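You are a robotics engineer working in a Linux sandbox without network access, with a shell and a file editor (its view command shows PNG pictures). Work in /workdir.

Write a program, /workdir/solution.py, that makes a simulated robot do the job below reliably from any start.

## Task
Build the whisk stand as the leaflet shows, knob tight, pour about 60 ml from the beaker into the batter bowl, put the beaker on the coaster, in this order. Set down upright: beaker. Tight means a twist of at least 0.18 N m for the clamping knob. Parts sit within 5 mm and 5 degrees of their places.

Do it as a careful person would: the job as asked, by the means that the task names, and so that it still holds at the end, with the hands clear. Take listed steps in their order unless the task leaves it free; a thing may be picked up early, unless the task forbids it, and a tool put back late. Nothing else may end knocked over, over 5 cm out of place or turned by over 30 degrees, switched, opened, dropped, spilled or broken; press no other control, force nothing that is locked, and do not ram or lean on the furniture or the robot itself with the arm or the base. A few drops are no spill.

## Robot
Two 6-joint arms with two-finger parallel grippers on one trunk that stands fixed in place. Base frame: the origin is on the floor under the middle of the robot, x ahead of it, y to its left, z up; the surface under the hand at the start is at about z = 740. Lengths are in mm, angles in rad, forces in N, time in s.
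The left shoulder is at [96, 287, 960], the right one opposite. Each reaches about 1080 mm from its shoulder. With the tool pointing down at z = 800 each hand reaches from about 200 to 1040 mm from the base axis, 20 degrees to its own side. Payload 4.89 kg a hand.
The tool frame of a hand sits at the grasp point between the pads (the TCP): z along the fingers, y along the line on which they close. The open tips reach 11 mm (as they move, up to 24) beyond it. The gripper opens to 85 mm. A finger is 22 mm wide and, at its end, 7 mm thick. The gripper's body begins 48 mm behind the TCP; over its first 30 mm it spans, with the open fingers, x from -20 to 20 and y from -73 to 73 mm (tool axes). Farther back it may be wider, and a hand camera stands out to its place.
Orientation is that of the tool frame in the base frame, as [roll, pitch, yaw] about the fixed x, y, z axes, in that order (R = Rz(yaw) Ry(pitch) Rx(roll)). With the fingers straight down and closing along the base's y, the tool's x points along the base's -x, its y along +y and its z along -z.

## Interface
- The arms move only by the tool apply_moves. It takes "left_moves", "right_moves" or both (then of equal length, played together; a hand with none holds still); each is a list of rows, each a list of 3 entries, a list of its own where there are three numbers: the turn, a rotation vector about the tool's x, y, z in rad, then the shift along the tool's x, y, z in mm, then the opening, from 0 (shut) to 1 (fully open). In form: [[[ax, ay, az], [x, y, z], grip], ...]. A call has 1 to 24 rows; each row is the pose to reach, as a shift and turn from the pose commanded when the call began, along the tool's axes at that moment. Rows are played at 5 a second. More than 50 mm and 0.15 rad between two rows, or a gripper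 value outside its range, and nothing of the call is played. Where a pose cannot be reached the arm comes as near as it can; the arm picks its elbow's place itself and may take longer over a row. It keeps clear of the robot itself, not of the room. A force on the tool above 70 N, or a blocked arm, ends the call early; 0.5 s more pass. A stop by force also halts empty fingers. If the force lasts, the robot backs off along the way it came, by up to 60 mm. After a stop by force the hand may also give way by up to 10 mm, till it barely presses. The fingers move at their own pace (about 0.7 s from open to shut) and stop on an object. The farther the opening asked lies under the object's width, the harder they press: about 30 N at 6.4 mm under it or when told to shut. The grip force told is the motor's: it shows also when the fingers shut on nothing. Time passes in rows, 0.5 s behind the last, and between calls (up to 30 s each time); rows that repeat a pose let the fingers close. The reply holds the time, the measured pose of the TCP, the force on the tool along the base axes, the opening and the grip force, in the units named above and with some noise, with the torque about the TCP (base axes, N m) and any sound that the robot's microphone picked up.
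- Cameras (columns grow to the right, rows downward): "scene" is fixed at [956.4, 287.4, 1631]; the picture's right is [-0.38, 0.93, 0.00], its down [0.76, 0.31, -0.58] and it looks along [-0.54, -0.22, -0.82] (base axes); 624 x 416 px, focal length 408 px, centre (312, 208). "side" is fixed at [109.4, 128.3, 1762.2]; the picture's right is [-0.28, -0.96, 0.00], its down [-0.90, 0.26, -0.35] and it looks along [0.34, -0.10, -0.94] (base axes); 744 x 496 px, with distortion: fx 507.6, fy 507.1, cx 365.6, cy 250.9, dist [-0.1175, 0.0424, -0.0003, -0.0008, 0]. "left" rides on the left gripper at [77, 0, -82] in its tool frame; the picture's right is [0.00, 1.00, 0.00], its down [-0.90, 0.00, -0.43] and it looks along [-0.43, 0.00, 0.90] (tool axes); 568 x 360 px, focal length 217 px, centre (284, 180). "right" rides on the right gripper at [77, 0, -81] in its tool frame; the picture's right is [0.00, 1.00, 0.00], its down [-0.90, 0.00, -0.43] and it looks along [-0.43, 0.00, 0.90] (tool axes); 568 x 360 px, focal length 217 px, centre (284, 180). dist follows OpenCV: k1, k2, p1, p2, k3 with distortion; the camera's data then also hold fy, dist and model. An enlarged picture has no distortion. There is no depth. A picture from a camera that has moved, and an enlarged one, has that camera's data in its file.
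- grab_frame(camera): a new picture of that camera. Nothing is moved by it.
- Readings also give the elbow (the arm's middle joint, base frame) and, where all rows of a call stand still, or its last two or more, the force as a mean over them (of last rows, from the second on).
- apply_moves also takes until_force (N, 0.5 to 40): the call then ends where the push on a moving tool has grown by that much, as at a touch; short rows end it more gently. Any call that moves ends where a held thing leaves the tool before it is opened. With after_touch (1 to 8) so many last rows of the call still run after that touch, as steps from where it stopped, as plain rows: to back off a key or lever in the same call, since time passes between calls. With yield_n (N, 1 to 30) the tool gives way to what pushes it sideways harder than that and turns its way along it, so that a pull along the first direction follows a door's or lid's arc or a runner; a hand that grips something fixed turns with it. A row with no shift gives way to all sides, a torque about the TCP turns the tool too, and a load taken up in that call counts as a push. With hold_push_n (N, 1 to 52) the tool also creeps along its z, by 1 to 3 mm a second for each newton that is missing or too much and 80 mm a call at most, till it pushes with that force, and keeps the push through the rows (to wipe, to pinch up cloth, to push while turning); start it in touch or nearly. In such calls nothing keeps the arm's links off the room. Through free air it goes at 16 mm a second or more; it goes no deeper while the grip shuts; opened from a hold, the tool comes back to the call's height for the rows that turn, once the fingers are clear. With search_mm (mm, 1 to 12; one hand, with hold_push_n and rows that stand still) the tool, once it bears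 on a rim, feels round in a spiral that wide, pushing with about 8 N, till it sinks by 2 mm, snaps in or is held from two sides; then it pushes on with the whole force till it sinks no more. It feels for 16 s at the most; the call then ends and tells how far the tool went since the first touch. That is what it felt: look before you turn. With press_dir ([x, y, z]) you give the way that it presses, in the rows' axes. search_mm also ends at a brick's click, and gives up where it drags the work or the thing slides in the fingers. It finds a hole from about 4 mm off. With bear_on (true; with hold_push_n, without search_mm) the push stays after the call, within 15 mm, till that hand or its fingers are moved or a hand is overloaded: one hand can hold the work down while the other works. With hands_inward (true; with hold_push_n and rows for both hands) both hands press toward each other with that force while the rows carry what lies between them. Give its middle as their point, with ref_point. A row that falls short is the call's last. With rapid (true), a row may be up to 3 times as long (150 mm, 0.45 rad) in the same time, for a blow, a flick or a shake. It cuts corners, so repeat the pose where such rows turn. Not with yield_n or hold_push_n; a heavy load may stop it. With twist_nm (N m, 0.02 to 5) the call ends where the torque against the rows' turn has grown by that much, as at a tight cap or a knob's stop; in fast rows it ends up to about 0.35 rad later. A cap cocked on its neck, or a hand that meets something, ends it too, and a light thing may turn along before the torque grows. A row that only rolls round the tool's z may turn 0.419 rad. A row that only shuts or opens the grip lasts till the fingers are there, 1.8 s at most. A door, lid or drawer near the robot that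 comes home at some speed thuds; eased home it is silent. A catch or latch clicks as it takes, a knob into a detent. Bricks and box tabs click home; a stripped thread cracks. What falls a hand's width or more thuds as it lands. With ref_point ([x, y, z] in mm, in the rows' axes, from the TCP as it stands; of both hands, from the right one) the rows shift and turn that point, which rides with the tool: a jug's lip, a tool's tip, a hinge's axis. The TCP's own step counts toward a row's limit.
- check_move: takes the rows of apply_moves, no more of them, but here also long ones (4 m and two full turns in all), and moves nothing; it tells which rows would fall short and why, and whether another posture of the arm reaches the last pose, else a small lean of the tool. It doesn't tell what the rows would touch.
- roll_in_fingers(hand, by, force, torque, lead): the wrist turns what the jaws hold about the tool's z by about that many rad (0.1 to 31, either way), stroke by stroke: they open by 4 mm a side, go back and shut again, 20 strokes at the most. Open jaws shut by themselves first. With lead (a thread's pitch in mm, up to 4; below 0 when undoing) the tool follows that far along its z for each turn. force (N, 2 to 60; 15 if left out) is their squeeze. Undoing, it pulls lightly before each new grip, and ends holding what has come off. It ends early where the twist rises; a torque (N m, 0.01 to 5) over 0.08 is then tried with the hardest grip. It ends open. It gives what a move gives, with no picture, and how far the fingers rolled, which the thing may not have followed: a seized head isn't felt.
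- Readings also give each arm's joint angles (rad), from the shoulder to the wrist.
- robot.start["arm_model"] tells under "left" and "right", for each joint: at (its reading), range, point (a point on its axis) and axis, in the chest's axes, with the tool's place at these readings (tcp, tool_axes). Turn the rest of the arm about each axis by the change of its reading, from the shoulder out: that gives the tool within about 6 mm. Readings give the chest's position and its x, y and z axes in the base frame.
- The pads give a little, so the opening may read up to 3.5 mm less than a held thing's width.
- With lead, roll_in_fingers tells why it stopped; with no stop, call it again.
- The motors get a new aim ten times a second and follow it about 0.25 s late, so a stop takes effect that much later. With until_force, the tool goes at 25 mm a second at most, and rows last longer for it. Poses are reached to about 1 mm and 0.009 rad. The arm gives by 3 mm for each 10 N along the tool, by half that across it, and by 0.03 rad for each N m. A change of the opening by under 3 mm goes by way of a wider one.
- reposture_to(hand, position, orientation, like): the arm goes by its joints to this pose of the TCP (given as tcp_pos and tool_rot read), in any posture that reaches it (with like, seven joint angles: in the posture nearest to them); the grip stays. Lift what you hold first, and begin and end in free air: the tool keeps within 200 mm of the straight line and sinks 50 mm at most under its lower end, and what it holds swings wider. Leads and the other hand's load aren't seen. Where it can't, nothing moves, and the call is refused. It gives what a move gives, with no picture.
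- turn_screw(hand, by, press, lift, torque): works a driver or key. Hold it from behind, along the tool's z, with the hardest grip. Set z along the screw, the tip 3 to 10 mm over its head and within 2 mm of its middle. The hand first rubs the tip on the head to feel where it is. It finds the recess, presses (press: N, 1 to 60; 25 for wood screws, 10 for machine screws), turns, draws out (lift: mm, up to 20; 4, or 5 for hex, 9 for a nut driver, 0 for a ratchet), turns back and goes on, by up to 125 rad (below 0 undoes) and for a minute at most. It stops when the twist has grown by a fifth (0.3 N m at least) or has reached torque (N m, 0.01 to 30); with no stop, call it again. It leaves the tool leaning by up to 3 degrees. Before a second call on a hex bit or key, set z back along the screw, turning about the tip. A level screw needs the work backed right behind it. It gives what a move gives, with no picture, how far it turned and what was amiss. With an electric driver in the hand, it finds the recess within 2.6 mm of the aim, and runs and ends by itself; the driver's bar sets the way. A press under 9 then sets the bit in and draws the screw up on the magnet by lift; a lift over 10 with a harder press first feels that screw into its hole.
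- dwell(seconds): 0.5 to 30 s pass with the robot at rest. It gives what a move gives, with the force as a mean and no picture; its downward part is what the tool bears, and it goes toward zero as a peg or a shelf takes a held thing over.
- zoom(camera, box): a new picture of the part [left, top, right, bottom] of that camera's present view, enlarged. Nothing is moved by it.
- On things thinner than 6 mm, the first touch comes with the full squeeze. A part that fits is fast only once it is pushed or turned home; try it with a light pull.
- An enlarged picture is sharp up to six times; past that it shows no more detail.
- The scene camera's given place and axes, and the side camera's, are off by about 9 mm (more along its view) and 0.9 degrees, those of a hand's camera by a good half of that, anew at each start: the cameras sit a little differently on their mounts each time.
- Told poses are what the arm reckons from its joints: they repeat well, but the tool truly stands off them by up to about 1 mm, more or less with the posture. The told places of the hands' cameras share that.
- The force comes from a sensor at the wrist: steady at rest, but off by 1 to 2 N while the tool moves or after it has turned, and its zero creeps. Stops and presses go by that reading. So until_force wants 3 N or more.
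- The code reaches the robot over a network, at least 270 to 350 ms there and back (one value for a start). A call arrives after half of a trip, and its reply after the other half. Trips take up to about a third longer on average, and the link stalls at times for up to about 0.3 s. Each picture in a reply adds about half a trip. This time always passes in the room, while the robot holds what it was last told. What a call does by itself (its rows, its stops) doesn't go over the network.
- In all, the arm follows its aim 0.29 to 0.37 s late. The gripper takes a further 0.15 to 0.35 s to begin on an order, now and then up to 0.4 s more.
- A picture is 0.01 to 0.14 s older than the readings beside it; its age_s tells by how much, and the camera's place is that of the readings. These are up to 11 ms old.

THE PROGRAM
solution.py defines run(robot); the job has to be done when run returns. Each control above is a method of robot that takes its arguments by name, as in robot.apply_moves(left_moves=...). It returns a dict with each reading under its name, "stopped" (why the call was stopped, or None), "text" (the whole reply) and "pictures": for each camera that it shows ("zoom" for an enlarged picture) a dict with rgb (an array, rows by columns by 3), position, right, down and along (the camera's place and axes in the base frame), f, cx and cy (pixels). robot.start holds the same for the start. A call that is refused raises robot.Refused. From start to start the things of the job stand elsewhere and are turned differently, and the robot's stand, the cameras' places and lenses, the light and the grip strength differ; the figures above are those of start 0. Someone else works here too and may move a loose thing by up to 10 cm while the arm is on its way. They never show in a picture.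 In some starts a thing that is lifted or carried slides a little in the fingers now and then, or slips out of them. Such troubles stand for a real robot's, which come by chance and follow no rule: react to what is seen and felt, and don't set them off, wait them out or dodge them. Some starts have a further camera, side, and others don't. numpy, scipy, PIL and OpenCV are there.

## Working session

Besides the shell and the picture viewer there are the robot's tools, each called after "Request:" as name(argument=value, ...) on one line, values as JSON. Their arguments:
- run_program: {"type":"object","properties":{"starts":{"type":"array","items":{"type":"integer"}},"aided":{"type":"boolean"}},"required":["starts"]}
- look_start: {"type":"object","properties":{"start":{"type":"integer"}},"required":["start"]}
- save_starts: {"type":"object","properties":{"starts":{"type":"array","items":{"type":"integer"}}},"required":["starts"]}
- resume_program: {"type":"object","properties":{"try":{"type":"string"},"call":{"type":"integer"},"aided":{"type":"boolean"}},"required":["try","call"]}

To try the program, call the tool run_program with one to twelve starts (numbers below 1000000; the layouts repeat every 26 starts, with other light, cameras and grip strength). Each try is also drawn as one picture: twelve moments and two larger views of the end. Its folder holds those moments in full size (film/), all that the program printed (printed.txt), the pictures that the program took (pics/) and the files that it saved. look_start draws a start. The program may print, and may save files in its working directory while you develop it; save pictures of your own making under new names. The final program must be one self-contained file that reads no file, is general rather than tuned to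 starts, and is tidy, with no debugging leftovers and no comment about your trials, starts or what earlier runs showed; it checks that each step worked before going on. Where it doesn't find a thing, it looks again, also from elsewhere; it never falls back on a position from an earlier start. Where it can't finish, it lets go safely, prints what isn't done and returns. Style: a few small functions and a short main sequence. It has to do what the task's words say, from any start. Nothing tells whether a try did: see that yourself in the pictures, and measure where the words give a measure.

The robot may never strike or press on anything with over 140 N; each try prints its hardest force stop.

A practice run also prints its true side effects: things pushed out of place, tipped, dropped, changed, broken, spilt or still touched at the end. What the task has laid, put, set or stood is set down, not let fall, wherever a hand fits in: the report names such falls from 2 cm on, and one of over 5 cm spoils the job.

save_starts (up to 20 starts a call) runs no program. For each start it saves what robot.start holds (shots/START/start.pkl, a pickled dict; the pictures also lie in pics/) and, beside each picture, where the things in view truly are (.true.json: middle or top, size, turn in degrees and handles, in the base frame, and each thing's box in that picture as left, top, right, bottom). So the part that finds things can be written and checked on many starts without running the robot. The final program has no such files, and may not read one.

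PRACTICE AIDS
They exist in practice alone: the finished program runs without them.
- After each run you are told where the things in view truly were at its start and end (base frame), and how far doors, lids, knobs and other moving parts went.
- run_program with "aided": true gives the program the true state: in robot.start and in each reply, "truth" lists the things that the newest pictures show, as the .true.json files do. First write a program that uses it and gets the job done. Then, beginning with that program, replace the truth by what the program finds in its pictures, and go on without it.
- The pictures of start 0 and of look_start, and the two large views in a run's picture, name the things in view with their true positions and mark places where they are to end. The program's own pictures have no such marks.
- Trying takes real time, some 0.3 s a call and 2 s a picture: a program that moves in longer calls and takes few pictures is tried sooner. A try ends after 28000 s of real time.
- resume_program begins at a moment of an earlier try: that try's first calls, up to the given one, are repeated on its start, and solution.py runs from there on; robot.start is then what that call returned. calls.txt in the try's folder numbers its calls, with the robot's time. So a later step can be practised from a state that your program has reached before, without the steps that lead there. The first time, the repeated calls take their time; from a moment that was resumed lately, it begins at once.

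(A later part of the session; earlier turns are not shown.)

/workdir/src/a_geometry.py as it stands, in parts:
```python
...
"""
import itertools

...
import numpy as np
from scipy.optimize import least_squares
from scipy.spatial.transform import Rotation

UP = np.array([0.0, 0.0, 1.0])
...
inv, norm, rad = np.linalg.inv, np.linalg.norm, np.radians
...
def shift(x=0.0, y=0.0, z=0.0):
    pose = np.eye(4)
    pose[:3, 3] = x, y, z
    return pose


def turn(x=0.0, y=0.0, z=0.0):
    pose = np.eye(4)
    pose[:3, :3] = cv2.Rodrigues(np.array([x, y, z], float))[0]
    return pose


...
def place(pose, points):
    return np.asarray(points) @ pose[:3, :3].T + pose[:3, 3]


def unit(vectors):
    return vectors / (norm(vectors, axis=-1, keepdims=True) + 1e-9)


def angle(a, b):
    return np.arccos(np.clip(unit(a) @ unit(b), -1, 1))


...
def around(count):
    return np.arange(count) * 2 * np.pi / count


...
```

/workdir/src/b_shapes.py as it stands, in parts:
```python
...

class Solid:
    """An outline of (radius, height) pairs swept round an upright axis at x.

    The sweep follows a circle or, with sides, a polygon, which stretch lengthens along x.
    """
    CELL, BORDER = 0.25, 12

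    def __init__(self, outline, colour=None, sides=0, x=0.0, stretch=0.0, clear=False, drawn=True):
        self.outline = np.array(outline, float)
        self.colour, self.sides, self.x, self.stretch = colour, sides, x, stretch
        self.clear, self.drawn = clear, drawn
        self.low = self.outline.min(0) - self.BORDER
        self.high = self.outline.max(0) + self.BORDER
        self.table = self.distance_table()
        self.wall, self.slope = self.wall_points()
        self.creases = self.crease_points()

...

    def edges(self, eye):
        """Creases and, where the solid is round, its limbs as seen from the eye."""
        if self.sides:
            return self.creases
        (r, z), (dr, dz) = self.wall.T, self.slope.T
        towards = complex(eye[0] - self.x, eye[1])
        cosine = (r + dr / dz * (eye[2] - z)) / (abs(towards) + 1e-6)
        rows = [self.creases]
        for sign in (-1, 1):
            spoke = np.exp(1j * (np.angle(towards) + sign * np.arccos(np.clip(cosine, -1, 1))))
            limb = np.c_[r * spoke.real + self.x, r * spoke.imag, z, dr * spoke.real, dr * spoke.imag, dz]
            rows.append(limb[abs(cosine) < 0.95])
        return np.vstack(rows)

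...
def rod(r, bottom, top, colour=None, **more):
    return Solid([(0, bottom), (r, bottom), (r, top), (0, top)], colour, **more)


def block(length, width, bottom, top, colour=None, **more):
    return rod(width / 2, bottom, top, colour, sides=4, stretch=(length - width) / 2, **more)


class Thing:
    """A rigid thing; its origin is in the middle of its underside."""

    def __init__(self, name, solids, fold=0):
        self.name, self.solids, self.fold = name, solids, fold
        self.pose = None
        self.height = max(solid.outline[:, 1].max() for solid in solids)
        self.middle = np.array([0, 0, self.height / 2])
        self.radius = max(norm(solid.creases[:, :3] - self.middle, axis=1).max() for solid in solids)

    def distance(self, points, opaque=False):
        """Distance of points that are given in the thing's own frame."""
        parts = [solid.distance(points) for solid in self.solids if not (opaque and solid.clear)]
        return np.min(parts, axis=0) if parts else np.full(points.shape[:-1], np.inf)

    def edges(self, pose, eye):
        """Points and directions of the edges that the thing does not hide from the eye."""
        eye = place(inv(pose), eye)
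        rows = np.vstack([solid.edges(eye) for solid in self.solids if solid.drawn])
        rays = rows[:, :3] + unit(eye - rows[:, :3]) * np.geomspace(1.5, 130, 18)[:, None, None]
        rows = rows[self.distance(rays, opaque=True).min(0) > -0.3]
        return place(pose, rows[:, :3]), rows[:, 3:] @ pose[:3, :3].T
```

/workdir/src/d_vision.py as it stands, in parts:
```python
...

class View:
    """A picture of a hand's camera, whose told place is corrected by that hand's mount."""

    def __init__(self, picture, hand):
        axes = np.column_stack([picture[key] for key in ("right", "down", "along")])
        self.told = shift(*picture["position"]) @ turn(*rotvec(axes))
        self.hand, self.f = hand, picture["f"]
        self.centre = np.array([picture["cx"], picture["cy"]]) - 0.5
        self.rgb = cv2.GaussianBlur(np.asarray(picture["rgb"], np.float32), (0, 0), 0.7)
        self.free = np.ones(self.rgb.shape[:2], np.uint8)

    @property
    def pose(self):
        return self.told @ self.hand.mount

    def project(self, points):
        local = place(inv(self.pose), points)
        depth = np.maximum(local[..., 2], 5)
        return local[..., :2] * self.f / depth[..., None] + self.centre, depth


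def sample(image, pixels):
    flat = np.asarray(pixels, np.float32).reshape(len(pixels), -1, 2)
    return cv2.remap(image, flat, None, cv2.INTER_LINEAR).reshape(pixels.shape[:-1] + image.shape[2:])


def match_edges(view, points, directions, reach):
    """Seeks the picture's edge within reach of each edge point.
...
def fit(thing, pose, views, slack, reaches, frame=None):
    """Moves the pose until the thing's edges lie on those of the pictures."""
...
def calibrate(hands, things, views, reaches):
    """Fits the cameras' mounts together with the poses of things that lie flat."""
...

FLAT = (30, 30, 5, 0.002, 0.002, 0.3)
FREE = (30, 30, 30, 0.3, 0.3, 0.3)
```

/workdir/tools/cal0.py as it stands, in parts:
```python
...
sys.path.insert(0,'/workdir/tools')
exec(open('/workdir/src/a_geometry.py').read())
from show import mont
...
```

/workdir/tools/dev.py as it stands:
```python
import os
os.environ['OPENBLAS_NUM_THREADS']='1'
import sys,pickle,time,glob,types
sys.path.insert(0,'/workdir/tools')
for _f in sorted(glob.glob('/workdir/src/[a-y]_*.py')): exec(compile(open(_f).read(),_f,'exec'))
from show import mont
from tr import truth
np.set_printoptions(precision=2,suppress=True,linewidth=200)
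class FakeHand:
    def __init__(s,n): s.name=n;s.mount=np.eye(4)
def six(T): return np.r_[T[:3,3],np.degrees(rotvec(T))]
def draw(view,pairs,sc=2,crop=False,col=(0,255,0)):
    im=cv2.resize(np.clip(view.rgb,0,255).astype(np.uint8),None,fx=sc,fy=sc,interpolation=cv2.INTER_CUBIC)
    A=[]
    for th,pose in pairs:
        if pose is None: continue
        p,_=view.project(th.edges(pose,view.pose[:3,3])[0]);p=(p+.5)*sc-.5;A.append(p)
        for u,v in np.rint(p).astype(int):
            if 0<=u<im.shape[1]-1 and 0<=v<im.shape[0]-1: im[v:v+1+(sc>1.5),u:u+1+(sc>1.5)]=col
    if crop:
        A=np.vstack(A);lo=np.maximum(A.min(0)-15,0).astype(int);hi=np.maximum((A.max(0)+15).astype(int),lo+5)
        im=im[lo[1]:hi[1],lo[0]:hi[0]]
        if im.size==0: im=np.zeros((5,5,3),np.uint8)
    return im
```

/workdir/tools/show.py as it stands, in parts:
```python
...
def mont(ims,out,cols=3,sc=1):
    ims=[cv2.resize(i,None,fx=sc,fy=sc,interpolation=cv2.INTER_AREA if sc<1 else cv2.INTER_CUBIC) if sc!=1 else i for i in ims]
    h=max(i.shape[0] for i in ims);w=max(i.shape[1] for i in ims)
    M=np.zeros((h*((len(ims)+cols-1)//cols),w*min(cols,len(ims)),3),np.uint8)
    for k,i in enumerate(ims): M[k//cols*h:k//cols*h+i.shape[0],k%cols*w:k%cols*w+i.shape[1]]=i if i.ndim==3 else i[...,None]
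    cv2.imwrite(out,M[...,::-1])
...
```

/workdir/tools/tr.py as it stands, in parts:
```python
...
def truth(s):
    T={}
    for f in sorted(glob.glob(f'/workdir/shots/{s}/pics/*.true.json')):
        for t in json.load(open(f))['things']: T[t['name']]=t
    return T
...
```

View /workdir/tmp/a.png

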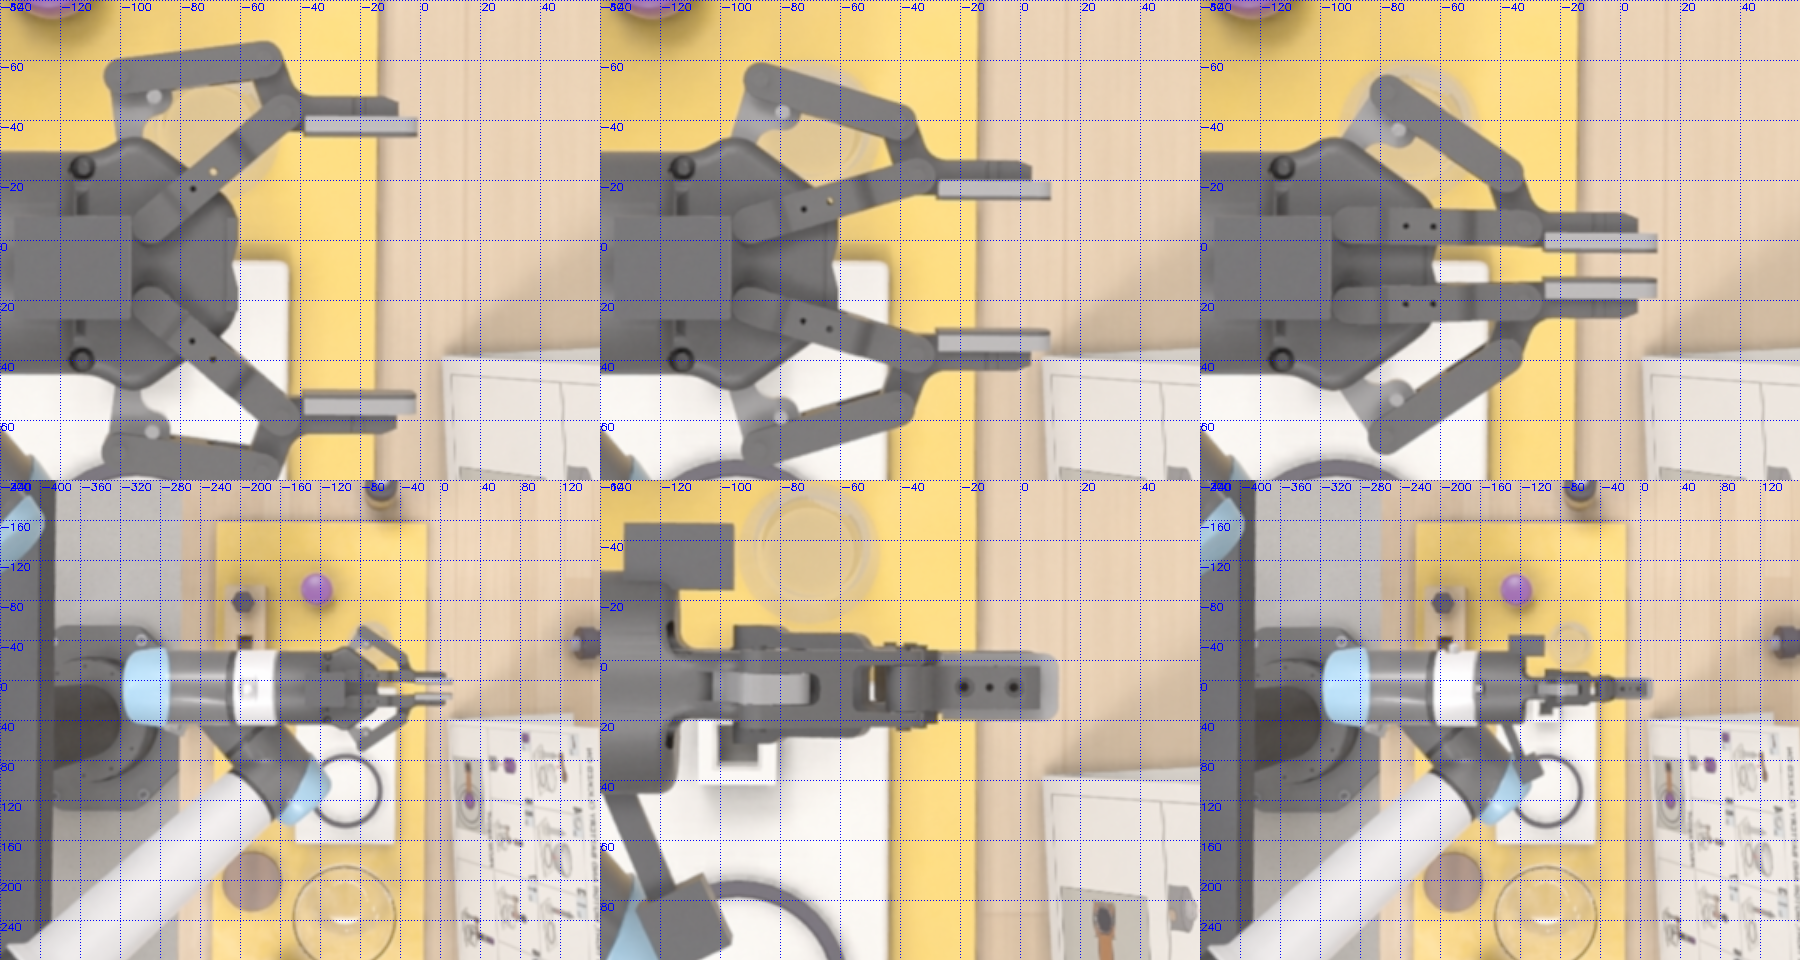

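```bash
cd /workdir
python3 - <<'EOF'
s=open('src/b_shapes.py').read()
a=s.index('class Thing:')
s=s[:a]+'''class Thing:
    """A rigid thing; its origin is in its underside, and it looks the same after a turn by 1 / fold."""

    def __init__(self, name, solids, fold=0, leans=(0,)):
        self.name, self.solids, self.fold, self.leans = name, solids, fold, leans
        self.pose = None
        skins = [solid.skin() for solid in solids]
        self.skin = np.vstack(skins)
        self.colours = np.repeat([solid.colour for solid in solids], [len(skin) for skin in skins])
        self.middle = (self.skin.min(0) + self.skin.max(0)) / 2
        self.radius = norm(self.skin - self.middle, axis=1).max()

    @property
    def centre(self):
        return place(self.pose, self.middle)

    def distance(self, pose, points, opaque=False):
        local = place(inv(pose), points)
        result = np.full(local.shape[:-1], np.inf)
        for solid in self.solids:
            if not (opaque and solid.clear):
                result = np.minimum(result, solid.distance(local))
        return result

    def others(self):
        return [thing for thing in THINGS if thing is not self and thing.pose is not None]

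    def shows(self, pose, points, eye):
        """Which of its points neither this thing nor another one hides from the eye."""
        rays = points + unit(eye - points) * np.geomspace(1.5, 130, 18)[:, None, None]
        middle = place(pose, self.middle)
        shown = self.distance(pose, rays, opaque=True).min(0) > -0.3
        for other in self.others():
            sight = middle + unit(eye - middle) * np.arange(0, 160, 20)[:, None]
            if other is not BOARD and other.distance(other.pose, sight, opaque=True).min() < self.radius:
                shown[shown] = other.distance(other.pose, rays[:, shown], opaque=True).min(0) > -0.5
        return shown

    def edges(self, pose, eye):
        """Points and directions of the edges that the eye sees."""
        rows = np.vstack([solid.edges(place(inv(pose), eye)) for solid in self.solids if solid.drawn])
        points, directions = place(pose, rows[:, :3]), rows[:, 3:] @ pose[:3, :3].T
        shown = self.shows(pose, points, eye)
        return points[shown], directions[shown]


def spigot(z):
    return Solid([(0, z), (11, z), (11, z + 9.2), (9, z + 12), (0, z + 12)])


TABLE_Z = 740.0
SOCKET_X, SEAT_X, RING_X = 87.0, -38.4, -108.2
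ANY_LEAN = (0, 14, 28, 90)

BOARD = Thing("board", [block(740, 320, 0, 8, YELLOW)], fold=2)
LEAFLET = Thing("leaflet", [block(420, 300, 0, 2, GREY)], fold=2, leans=(60,))
REST = Thing("column rest", [block(120, 60, 0, 36, WOOD)], fold=2)
HOLDER = Thing("whisk holder", [
    Solid([(0, 0), (36, 3.6), (26.6, 3.6), (26.6, 130), (22.9, 130), (22.9, 3.6), (0, 3.6)], WOOD, clear=True)])
COASTER = Thing("coaster", [rod(45, 0, 8, BROWN)], leans=(0, 10))
FOOT = Thing("foot", [
    block(234, 149.5, 0, 15, GREY),
    Solid([(10.2, 15), (18.9, 15), (18.9, 51.7), (12.2, 51.7), (10.2, 49.7), (10.2, 15)], GREY, 4, SOCKET_X),
    Solid([(47.6, 15), (56, 15), (56, 19.6), (47.6, 18)], DARK, x=SEAT_X)], fold=1)
COLUMN = Thing("column", [
    block(19.8, 19.8, 0, 115), block(29.6, 29.6, 115, 119.7, GREY),
    block(13.5, 13.5, 119.7, 137, GREY), rod(3.6, 137, 150)], fold=4, leans=(0, 87))
BOWL = Thing("bowl", [
    Solid([(74, 75.5), (70.8, 75.5)], DARK, clear=True),
    Solid([(0, 0), (28, 0), (45, 6), (58, 18), (66, 32), (71, 50), (74, 75), (70.8, 75), (68, 50), (63, 33),
           (55, 20), (43, 9), (27, 4), (0, 4)], clear=True, drawn=False)], leans=(0, 5))
ARM = Thing("holder arm", [
    Solid([(7.3, 0), (16.9, 0), (16.9, 19.7), (8.8, 19.7), (7.3, 18.2), (7.3, 0)], ORANGE, 4),
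    Solid([(21.5, 0), (28.9, 0), (28.9, 19.7), (23, 19.7), (21.5, 18.2)], ORANGE, x=RING_X),
    block(66, 24, 2, 18, ORANGE, x=-49)], fold=1, leans=(0, 9))
KNOB = Thing("knob", [
    rod(11, 0, 11, DARK),
    Solid([(0, 11), (15.2, 11), (15.2, 22.8), (13.5, 25), (0, 25)], DARK, 6)], fold=6, leans=(0, 5))
WHISK = Thing("whisk", [
    Solid([(0, 0), (10, 3), (16, 10), (18, 18), (15.5, 32), (2.5, 69.5), (0, 69.5)], clear=True, drawn=False),
    rod(6.3, 69.7, 91.7, GREY),
    Solid([(0, 91.7), (8.7, 91.7), (20.6, 103.7), (20.6, 122), (25.9, 122), (25.9, 142), (23.9, 144), (0, 144)], DARK),
    spigot(144)], leans=range(0, 106, 12))
MOTOR = Thing("motor", [
    rod(24.2, 0, 35.4, DARK), Solid([(0, 35.4), (24.4, 35.4), (23.7, 66), (0, 66)]),
    Solid([(0, 66), (23.2, 66), (22.5, 100), (0, 100)], DARK), spigot(100)], leans=(0, 10, 90))
BATTERY = Thing("battery", [
    Solid([(0, 0), (23.3, 0), (23.3, 38.3), (21, 43.2), (0, 43.2)], PURPLE)], leans=ANY_LEAN)
BEAKER = Thing("beaker", [
    Solid([(24.3, 1), (27.4, 85)], clear=True), Solid([(27.4, 85), (24.9, 85)], DARK, clear=True),
    Solid([(0, 0), (24.3, 0), (27.4, 85), (0, 85)], clear=True, drawn=False),
    rod(15, 5, 30, PINK, clear=True, drawn=False)], leans=(0, 9))

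THINGS = [BOARD, FOOT, LEAFLET, COASTER, REST, BOWL, BEAKER, BATTERY, ARM, MOTOR, WHISK, KNOB, COLUMN, HOLDER]


'''
s=s.replace("colour=None","colour=PLAIN").replace("class Solid:","PLAIN, YELLOW, WOOD, ORANGE, BROWN, PURPLE, PINK, GREY, DARK = range(-1, 8)\n\n\nclass Solid:")
s=s.replace('''    def edges(self, eye):''','''    def skin(self, count=150):
        """Points spread over the surface."""
        a, b = self.outline[:-1], self.outline[1:]
        area = np.r_[0, np.cumsum(norm(b - a, axis=1) * (a + b)[:, 0])]
        r, z = (np.interp(np.linspace(0, area[-1], count), area, column) for column in self.outline.T)
        bearing = np.arange(count) * 2.4
        if self.sides:
            half = np.pi / self.sides
            r = r / np.cos((bearing + half) % (2 * half) - half)
        x = r * np.cos(bearing) * (1 + self.stretch / self.outline[:, 0].max())
        return np.c_[x + self.x, r * np.sin(bearing), z]

    def edges(self, eye):''')
open('src/b_shapes.py','w').write(s)

s=open('src/d_vision.py').read()
s=s.replace('''        self.free = np.ones(self.rgb.shape[:2], np.uint8)
''','''        self.free = np.zeros(self.rgb.shape[:2], np.uint8)
        self.free[3:-3, 3:-3] = 1
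        for corners in gripper_blocks(hand.opening):
            pixels = self.project(place(hand.pose, corners))[0]
            cv2.fillConvexPoly(self.free, cv2.convexHull(pixels.astype(np.int32)), 0)
''')
s=s.replace('''

def sample(''','''
    @functools.cached_property
    def colours(self):
        """How well each pixel fits each colour, from 0 to 1."""
        r, g, b = np.moveaxis(np.log(self.rgb + 15), 2, 0)
        light = self.rgb.max(2) / np.percentile(self.rgb[..., 0], 88)
        shades = np.dstack([r - g, g - b, light])[:, :, None]
        inside = np.minimum(shades - COLOUR_RANGES[:, ::2], COLOUR_RANGES[:, 1::2] - shades).min(3)
        return np.clip(0.5 + inside / 0.12, 0, 1)


def sample(''')
s=s.replace('''

FLAT = (30, 30, 5, 0.002, 0.002, 0.3)
FREE = (30, 30, 30, 0.3, 0.3, 0.3)
''','\n\n')
s=s.replace('''class View:''','''# Least and most log(red / green), log(green / blue) and lightness, from YELLOW to DARK.
COLOUR_RANGES = np.float32([
    (0.00, 0.35, 0.55, 9.00, 0.45, 9.00), (0.06, 0.30, 0.12, 0.58, 0.50, 9.00),
    (0.31, 0.90, 0.26, 0.95, 0.30, 9.00), (0.16, 0.50, 0.00, 0.36, 0.20, 0.78),
    (0.15, 9.00, -9.0, -0.33, 0.10, 9.00), (0.20, 0.70, -0.35, 0.20, 0.55, 9.00),
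    (-0.12, 0.13, -0.12, 0.15, 0.45, 9.00), (-0.20, 0.24, -0.33, 0.22, -9.0, 0.62)])

# How far a fit may shift and turn a pose.
FLAT = (30, 30, 5, 0.002, 0.002, 0.3)
FREE = (30, 30, 30, 0.2, 0.2, 0.3)


class View:''')
open('src/d_vision.py','w').write(s)
s=open('src/a_geometry.py').read().replace("import itertools","import functools\nimport itertools").replace("from scipy.optimize import least_squares\n","")
open('src/a_geometry.py','w').write(s)
EOF
cat > src/c_body.py <<'EOF'
# ---------------------------------------------------------------- the robot's own shape

def tip_z(opening):
    """How far the finger tips reach beyond the TCP."""
    return np.sqrt(57.2 ** 2 - (opening / 2 - 4.9) ** 2) - 32.4


def gripper_blocks(opening):
    """Corners of the parts of the gripper that its own camera sees."""
    y, tip = opening / 2, tip_z(opening)
    pad = [(y - 1, tip + 1.5), (y + 9, tip + 1.5), (y + 15, tip - 8), (y + 15, tip - 40), (y - 1, tip - 40)]
    joint = [(y - 1, tip - 36), (y + 15, tip - 36), (y + 34, tip - 44), (74, -85), (y - 1, tip - 50)]
    knuckle = [(y - 2, tip - 48), (y + 12, tip - 50), (50, -85), (5, -77)]
    palm = [(0, -46), (17, -46), (45, -85), (0, -85)]
    return [[(x, side * y, z) for y, z in outline for x in (-half, half)]
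            for outline, half in ((pad, 12.5), (joint, 16), (knuckle, 21), (palm, 18)) for side in (-1, 1)]


@functools.cache
def gripper_balls(opening):
    """Balls (x, y, z, radius) that fill the gripper; the first PAD_BALLS of them are the fingers."""
    y, tip = opening / 2, tip_z(opening)
    balls = [(x, y + 3.5, tip - back, 3.5) for x in (-7.5, 0, 7.5) for back in (3.5, 11, 18.5, 26, 34)]
    balls += [(x, y + 8, tip - back, 5.5) for x in (-3, 3) for back in (11, 21, 31)]
    balls += [(x, y + out, tip - back, 6.5) for x in (-8, 8) for out, back in ((7, 44), (16, 49), (25, 51))]
    balls += [(x, 13 + t * (y - 6), -77 + t * (tip + 33), 6.5) for x in (-12, 0, 12) for t in (0.3, 0.6)]
    balls += [(0, 63 + t * (y - 38), -78 + t * (tip + 27), 13) for t in (0, 0.35, 0.7)]
    balls += [(0, 8, -62, 14), (0, 25, -84, 21)]
    balls = [(x, side * y, z, r) for x, y, z, r in balls for side in (-1, 1)]
    balls += [(0, 0, z, 42) for z in (-130, -165, -200, -240, -275)]
    return np.array(balls + [(-43, 0, -101, 27), (80, 0, -98, 30), (55, 0, -115, 16)])


EOF
cat > src/e_search.py <<'EOF'
# ---------------------------------------------------------------- finding things

class Cues:
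    """For each cell of the space over the table, the colours and level edges that the views agree on."""
    CELL, BEARINGS = 4.0, 8

    def __init__(self, views, low=(130, -700, TABLE_Z), high=(1170, 640, TABLE_Z + 190)):
        self.low = np.array(low, float)
        xs, ys, zs = (np.arange(a, b, self.CELL) for a, b in zip(low, high))
        self.shape = len(zs), len(ys), len(xs)
        layers = [self.layers(view, (self.low + high) / 2) for view in views]
        self.cells = np.stack([self.level(views, layers, z) for z in zs], axis=1).reshape(-1, np.prod(self.shape))

    def layers(self, view, middle):
        blur = 0.3 * self.CELL * view.f / norm(middle - view.pose[:3, 3])
        stack = np.dstack([np.log(view.rgb + 50), view.free, view.colours]).astype(np.float32)
        return [cv2.GaussianBlur(stack[..., k:k + 4], (0, 0), blur) for k in (0, 4, 8)]

    def level(self, views, layers, z):
        plane = np.array([[self.CELL, 0, self.low[0]], [0, self.CELL, self.low[1]], [0, 0, z], [0, 0, 1]])
        count, total = 0.7, 0
        for view, images in zip(views, layers):
            lens = np.array([[view.f, 0, view.centre[0]], [0, view.f, view.centre[1]], [0, 0, 1]])
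            warp = lens @ inv(view.pose)[:3] @ plane
            flat = [channel for image in images for channel in cv2.split(cv2.warpPerspective(
                image, warp, self.shape[:0:-1], flags=cv2.WARP_INVERSE_MAP | cv2.INTER_LINEAR))]
            seen = cv2.erode(np.float32(flat[3] > 0.99), None)
            dx, dy = (np.array([cv2.Sobel(c, -1, k, 1 - k) for c in flat[:3]]) for k in (1, 0))
            xx, yy, xy = (dx * dx).sum(0), (dy * dy).sum(0), (dx * dy).sum(0)
            energy = xx + yy + 0.15
            total = total + seen * np.array([(yy - xx) / energy, -2 * xy / energy, *flat[4:]])
            count = count + seen
        edges = [total[0] * np.cos(double) + total[1] * np.sin(double) for double in around(self.BEARINGS)]
        return np.rint(np.clip(np.array([*total[2:], *edges]) / count, 0, 1) * 7).astype(np.uint8)

    def best_places(self, thing, attitude, rise):
        """The best scores and poses of the thing in that attitude, with its lowest point up to rise."""
        corner = place(attitude, thing.skin).min(0)
        pose, eye = shift(*-corner) @ attitude, UP * 1e5
        points, directions = thing.edges(pose, eye)
        bearing = np.rint(np.arctan2(directions[:, 1], directions[:, 0]) / np.pi * self.BEARINGS) % self.BEARINGS
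        edges = np.c_[points / self.CELL, bearing + len(COLOUR_RANGES)][abs(directions[:, 2]) < 0.9]
        skin = place(pose, thing.skin)
        skin = np.c_[skin / self.CELL, thing.colours][thing.shows(pose, skin, eye) & (thing.colours != PLAIN)]
        groups = [[edges[::2], edges[1::2]], [skin[skin[:, 3] == colour] for colour in set(skin[:, 3])]]
        size = (int(rise / self.CELL) + 1) * self.shape[1] * self.shape[2]
        edge, colour = (sum(self.votes(group, size) // len(kind) for group in kind) for kind in groups)
        score = cv2.multiply(edge, np.uint8(colour // 2 + 40), dtype=cv2.CV_16U).reshape(-1, *self.shape[1:])
        for _ in range(3):
            z, y, x = np.unravel_index(score.argmax(), score.shape)
            yield int(score[z, y, x]), shift(*self.low + self.CELL * np.array([x, y, z])) @ pose
            score[:, max(y - 6, 0):y + 7, max(x - 6, 0):x + 7] = 0

    def votes(self, marks, size):
        """For each shift of the marks (cell and cue), the sum of the cues under 36 of them."""
        marks = np.rint(marks[marks[:, 2] < self.shape[0]]).astype(int)
        total = np.zeros(size, np.uint8)
        for x, y, z, cue in marks[np.arange(36) * len(marks) // 36] if len(marks) else ():
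            cells = self.cells[cue, max((z * self.shape[1] + y) * self.shape[2] + x, 0):][:size]
            total[:len(cells)] += cells
        return total


def attitudes(thing):
    """The ways in which the thing may stand, lean or lie."""
    count = int(2 * np.pi * thing.radius / 10) + 1
    for lean in rad(thing.leans):
        if lean > 1:
            yield from (turn(z=heading) @ turn(x=lean) for heading in around(count))
        elif not thing.fold:
            yield from (turn(z=heading) @ turn(x=lean) for heading in around(int(count * np.sin(lean)) + 1))
        elif lean == 0:
            yield from (turn(z=heading / thing.fold) for heading in around(count // thing.fold + 2))


def likeness(thing, pose, views):
    """How well the views show the thing's edges and colours at that pose, from 0 to 1."""
    edges, colours = [np.zeros(20)], [np.zeros(3)]
    for view in views:
        eye = view.pose[:3, 3]
        _, _, gap, scale, clear = match_edges(view, *thing.edges(pose, eye), 1.5)
        edges.append(clear * np.exp(-0.5 * gap ** 2 / (0.6 + 0.3 * scale ** 2)))
        skin = place(pose, thing.skin)
        pixels = view.project(skin)[0]
        seen = (sample(view.free, pixels) > 0) & thing.shows(pose, skin, eye) & (thing.colours != PLAIN)
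        columns, rows = np.rint(pixels[seen]).astype(int).T
        colours.append(view.colours[rows, columns, thing.colours[seen]])
    return np.concatenate(edges).mean() * min(1, 0.3 + np.concatenate(colours).mean())


def overlaps(thing, pose):
    skin = place(pose, thing.skin)
    return any(np.mean(other.distance(other.pose, skin) < -1) > 0.12 for other in thing.others())


def search(thing, views, cues, rise):
    """The likeness and the pose of the best match for the thing."""
    found = [hit for attitude in attitudes(thing) for hit in cues.best_places(thing, attitude, rise)]
    ends = thing.middle + thing.radius * np.array([UP, -UP, (thing.fold == 1, 0, 0)])
    guesses = []
    for _, pose in sorted(found, key=lambda hit: -hit[0]):
        if all(norm(place(pose, ends) - place(guess, ends), axis=1).max() > 22 for guess in guesses):
            guesses += [] if overlaps(thing, pose) else [pose]
        if len(guesses) == 4:
            break
    poses = [fit(thing, guess, views, FREE if any(thing.leans) else FLAT, (7, 5, 3, 2)) for guess in guesses]
    return max([(0, None)] + [(likeness(thing, pose, views), pose) for pose in poses], key=lambda hit: hit[0])


EOF
cat >> tools/dev.py <<'EOF'
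NAMES={'board':'yellow backdrop board','leaflet':'whisk stand leaflet','column rest':'column rest','whisk holder':'whisk holder','coaster':'coaster','foot':'whisk stand foot','column':'steel column','bowl':'batter bowl','holder arm':'holder arm','knob':'clamping knob','whisk':'geared whisk','motor':'blender motor','battery':'battery pack','beaker':'beaker'}
def mkviews(P,H):
    V=[]
    for p in P:
        h=H[p['cam']];h.pose=p['tool'];h.opening=p.get('opening',85);V.append(View(p,h))
    return V
EOF
cat > tmp/t1.py <<'EOF'
exec(open('/workdir/tools/dev.py').read())
cv2.setNumThreads(1)
for s in sys.argv[1:]:
    P=pickle.load(open(sorted(glob.glob(f'runs/00[57]_start{s}/views.pkl'))[0],'rb'))[:12]
    H={h:FakeHand(h) for h in('right','left')};V=mkviews(P,H);T=truth(s)
    for t in THINGS:t.pose=None
    t0=time.time();c=Cues(V,high=(1170,640,TABLE_Z+70));t1=time.time()
    BOARD.pose=search(BOARD,V,c,0)[1]
    calibrate(list(H.values()),[BOARD],V,(25,15,10,6))
    FOOT.pose=search(FOOT,V,c,8)[1]
    calibrate(list(H.values()),[BOARD,FOOT],V,(10,6,4,3,2));t2=time.time()
    V=mkviews(P,H);c=Cues(V);print(s,six(H['right'].mount),six(H['left'].mount),round(t1-t0,1),round(t2-t1,1),round(time.time()-t2,1))
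    for t in THINGS[1:]:
        t0=time.time();sc,t.pose=search(t,V,c,60 if t in(WHISK,KNOB) else 12);g=T.get(NAMES[t.name])
        print('  %-13s %.2f'%(t.name,sc),t.centre-g['centre'] if g else t.centre,'tilt %.1f'%np.degrees(angle(t.pose[:3,2],UP)),g and g['tilt'],'%.1fs'%(time.time()-t0))
    mont([draw(v,[(t,t.pose) for t in THINGS],1.5) for v in (V[0],V[1],V[3],V[9])],'tmp/a.png',2)
EOF
python3 tmp/t1.py 3
```

```text
3 [ 0.86  5.2  -3.47  0.22 -0.25  0.11] [ 2.43 -2.84  2.59  0.19 -0.13  0.25] 4.7 2.3 8.1
  foot          0.67 [ 0.16 -0.21  1.49] tilt 0.0 0 1.4s
  leaflet       0.83 [746.63 117.11 876.96] tilt 59.7 None 1.0s
  coaster       0.78 [-0.18  0.45  0.8 ] tilt 2.3 0 0.2s
  column rest   0.60 [-0.49  0.42  1.25] tilt 0.0 0 0.4s
  bowl          0.25 [ 0.94 -0.18  0.57] tilt 0.4 0 0.3s
  beaker        0.53 [0.8  0.7  2.84] tilt 0.4 0 0.3s
  battery       0.42 [-1.24  0.08 -1.13] tilt 4.4 0 0.4s
  holder arm    0.52 [-0.    0.57  1.59] tilt 0.4 0 1.0s
  motor         0.40 [-0.72 -0.22  2.09] tilt 0.7 0 1.0s
  whisk         0.42 [ 0.38 -0.22  1.04] tilt 24.7 25 9.1s
  knob          0.11 [-187.29   24.14   -9.49] tilt 5.9 0 0.2s
  column        0.38 [ 68.62 357.68 -68.36] tilt 92.1 0 1.2s
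  whisk holder  0.32 [ 2.29 -1.27  2.32] tilt 0.0 0 0.5s
```

```bash
cd /workdir && ls -la . src tools tmp runs | head -150
```

```text
.:
total 44
drwxr-xr-x  9 agent agent 4096 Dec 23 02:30 .
drwxr-xr-x 22 root  root  4096 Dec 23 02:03 ..
drwxr-xr-x  2 agent agent 4096 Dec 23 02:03 pics
drwxr-xr-x 21 agent agent 4096 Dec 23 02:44 runs
drwxr-xr-x 36 agent agent 4096 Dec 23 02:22 shots
-rw-r--r--  1 agent agent 2830 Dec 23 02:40 solution.py
drwxr-xr-x  2 agent agent 4096 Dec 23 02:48 src
drwxr-xr-x  3 agent agent 4096 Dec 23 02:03 start0
drwxr-xr-x  2 agent agent 4096 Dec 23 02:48 tmp
drwxr-xr-x  2 agent agent 4096 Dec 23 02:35 tools

runs:
total 84
drwxr-xr-x 21 agent agent 4096 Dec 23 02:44 .
drwxr-xr-x  9 agent agent 4096 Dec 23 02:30 ..
drwxr-xr-x  4 agent agent 4096 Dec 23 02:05 001_start0
drwxr-xr-x  4 agent agent 4096 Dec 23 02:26 004_start0
drwxr-xr-x  4 agent agent 4096 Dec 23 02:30 005_start13
drwxr-xr-x  4 agent agent 4096 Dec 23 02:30 005_start2
drwxr-xr-x  4 agent agent 4096 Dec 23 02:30 005_start3
drwxr-xr-x  4 agent agent 4096 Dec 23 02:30 005_start9
drwxr-xr-x  4 agent agent 4096 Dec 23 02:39 006_start9
drwxr-xr-x  4 agent agent 4096 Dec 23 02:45 007_start0
drwxr-xr-x  4 agent agent 4096 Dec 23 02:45 007_start1
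drwxr-xr-x  4 agent agent 4096 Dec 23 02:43 007_start10
drwxr-xr-x  4 agent agent 4096 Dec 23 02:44 007_start11
drwxr-xr-x  4 agent agent 4096 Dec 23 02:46 007_start12
drwxr-xr-x  4 agent agent 4096 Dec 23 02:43 007_start16
drwxr-xr-x  4 agent agent 4096 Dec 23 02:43 007_start17
drwxr-xr-x  4 agent agent 4096 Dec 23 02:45 007_start18
drwxr-xr-x  4 agent agent 4096 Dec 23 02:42 007_start19
drwxr-xr-x  4 agent agent 4096 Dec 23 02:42 007_start4
drwxr-xr-x  4 agent agent 4096 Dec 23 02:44 007_start6
drwxr-xr-x  4 agent agent 4096 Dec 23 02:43 007_start7

src:
total 44
drwxr-xr-x 2 agent agent  4096 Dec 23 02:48 .
drwxr-xr-x 9 agent agent  4096 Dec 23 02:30 ..
-rw-r--r-- 1 agent agent  1857 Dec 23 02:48 a_geometry.py
-rw-r--r-- 1 agent agent 10137 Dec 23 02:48 b_shapes.py
-rw-r--r-- 1 agent agent  1863 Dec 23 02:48 c_body.py
-rw-r--r-- 1 agent agent  6867 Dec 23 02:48 d_vision.py
-rw-r--r-- 1 agent agent  6284 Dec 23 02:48 e_search.py

tmp:
total 6900
drwxr-xr-x 2 agent agent    4096 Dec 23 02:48 .
drwxr-xr-x 9 agent agent    4096 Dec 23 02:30 ..
-rw-r--r-- 1 agent agent 2119953 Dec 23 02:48 a.png
-rw-r--r-- 1 agent agent 3295912 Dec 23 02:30 b.png
-rw-r--r-- 1 agent agent 1609435 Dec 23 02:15 c.png
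-rw-r--r-- 1 agent agent    1635 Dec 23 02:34 m1.py
-rw-r--r-- 1 agent agent    3396 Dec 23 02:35 m2.py
-rw-r--r-- 1 agent agent    2291 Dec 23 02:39 m3.py
-rw-r--r-- 1 agent agent     968 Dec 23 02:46 m4.py
-rw-r--r-- 1 agent agent     457 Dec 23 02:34 mount0.pkl
-rw-r--r-- 1 agent agent    2123 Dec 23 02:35 survey.py
-rw-r--r-- 1 agent agent    1087 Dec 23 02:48 t1.py

tools:
total 32
drwxr-xr-x 2 agent agent 4096 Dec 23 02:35 .
drwxr-xr-x 9 agent agent 4096 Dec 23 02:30 ..
-rw-r--r-- 1 agent agent 2156 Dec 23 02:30 cal0.py
-rw-r--r-- 1 agent agent 1630 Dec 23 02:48 dev.py
-rw-r--r-- 1 agent agent 1969 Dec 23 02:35 dims.py
-rw-r--r-- 1 agent agent  517 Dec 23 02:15 mont.py
-rw-r--r-- 1 agent agent  783 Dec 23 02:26 show.py
-rw-r--r-- 1 agent agent  545 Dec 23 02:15 tr.py
```

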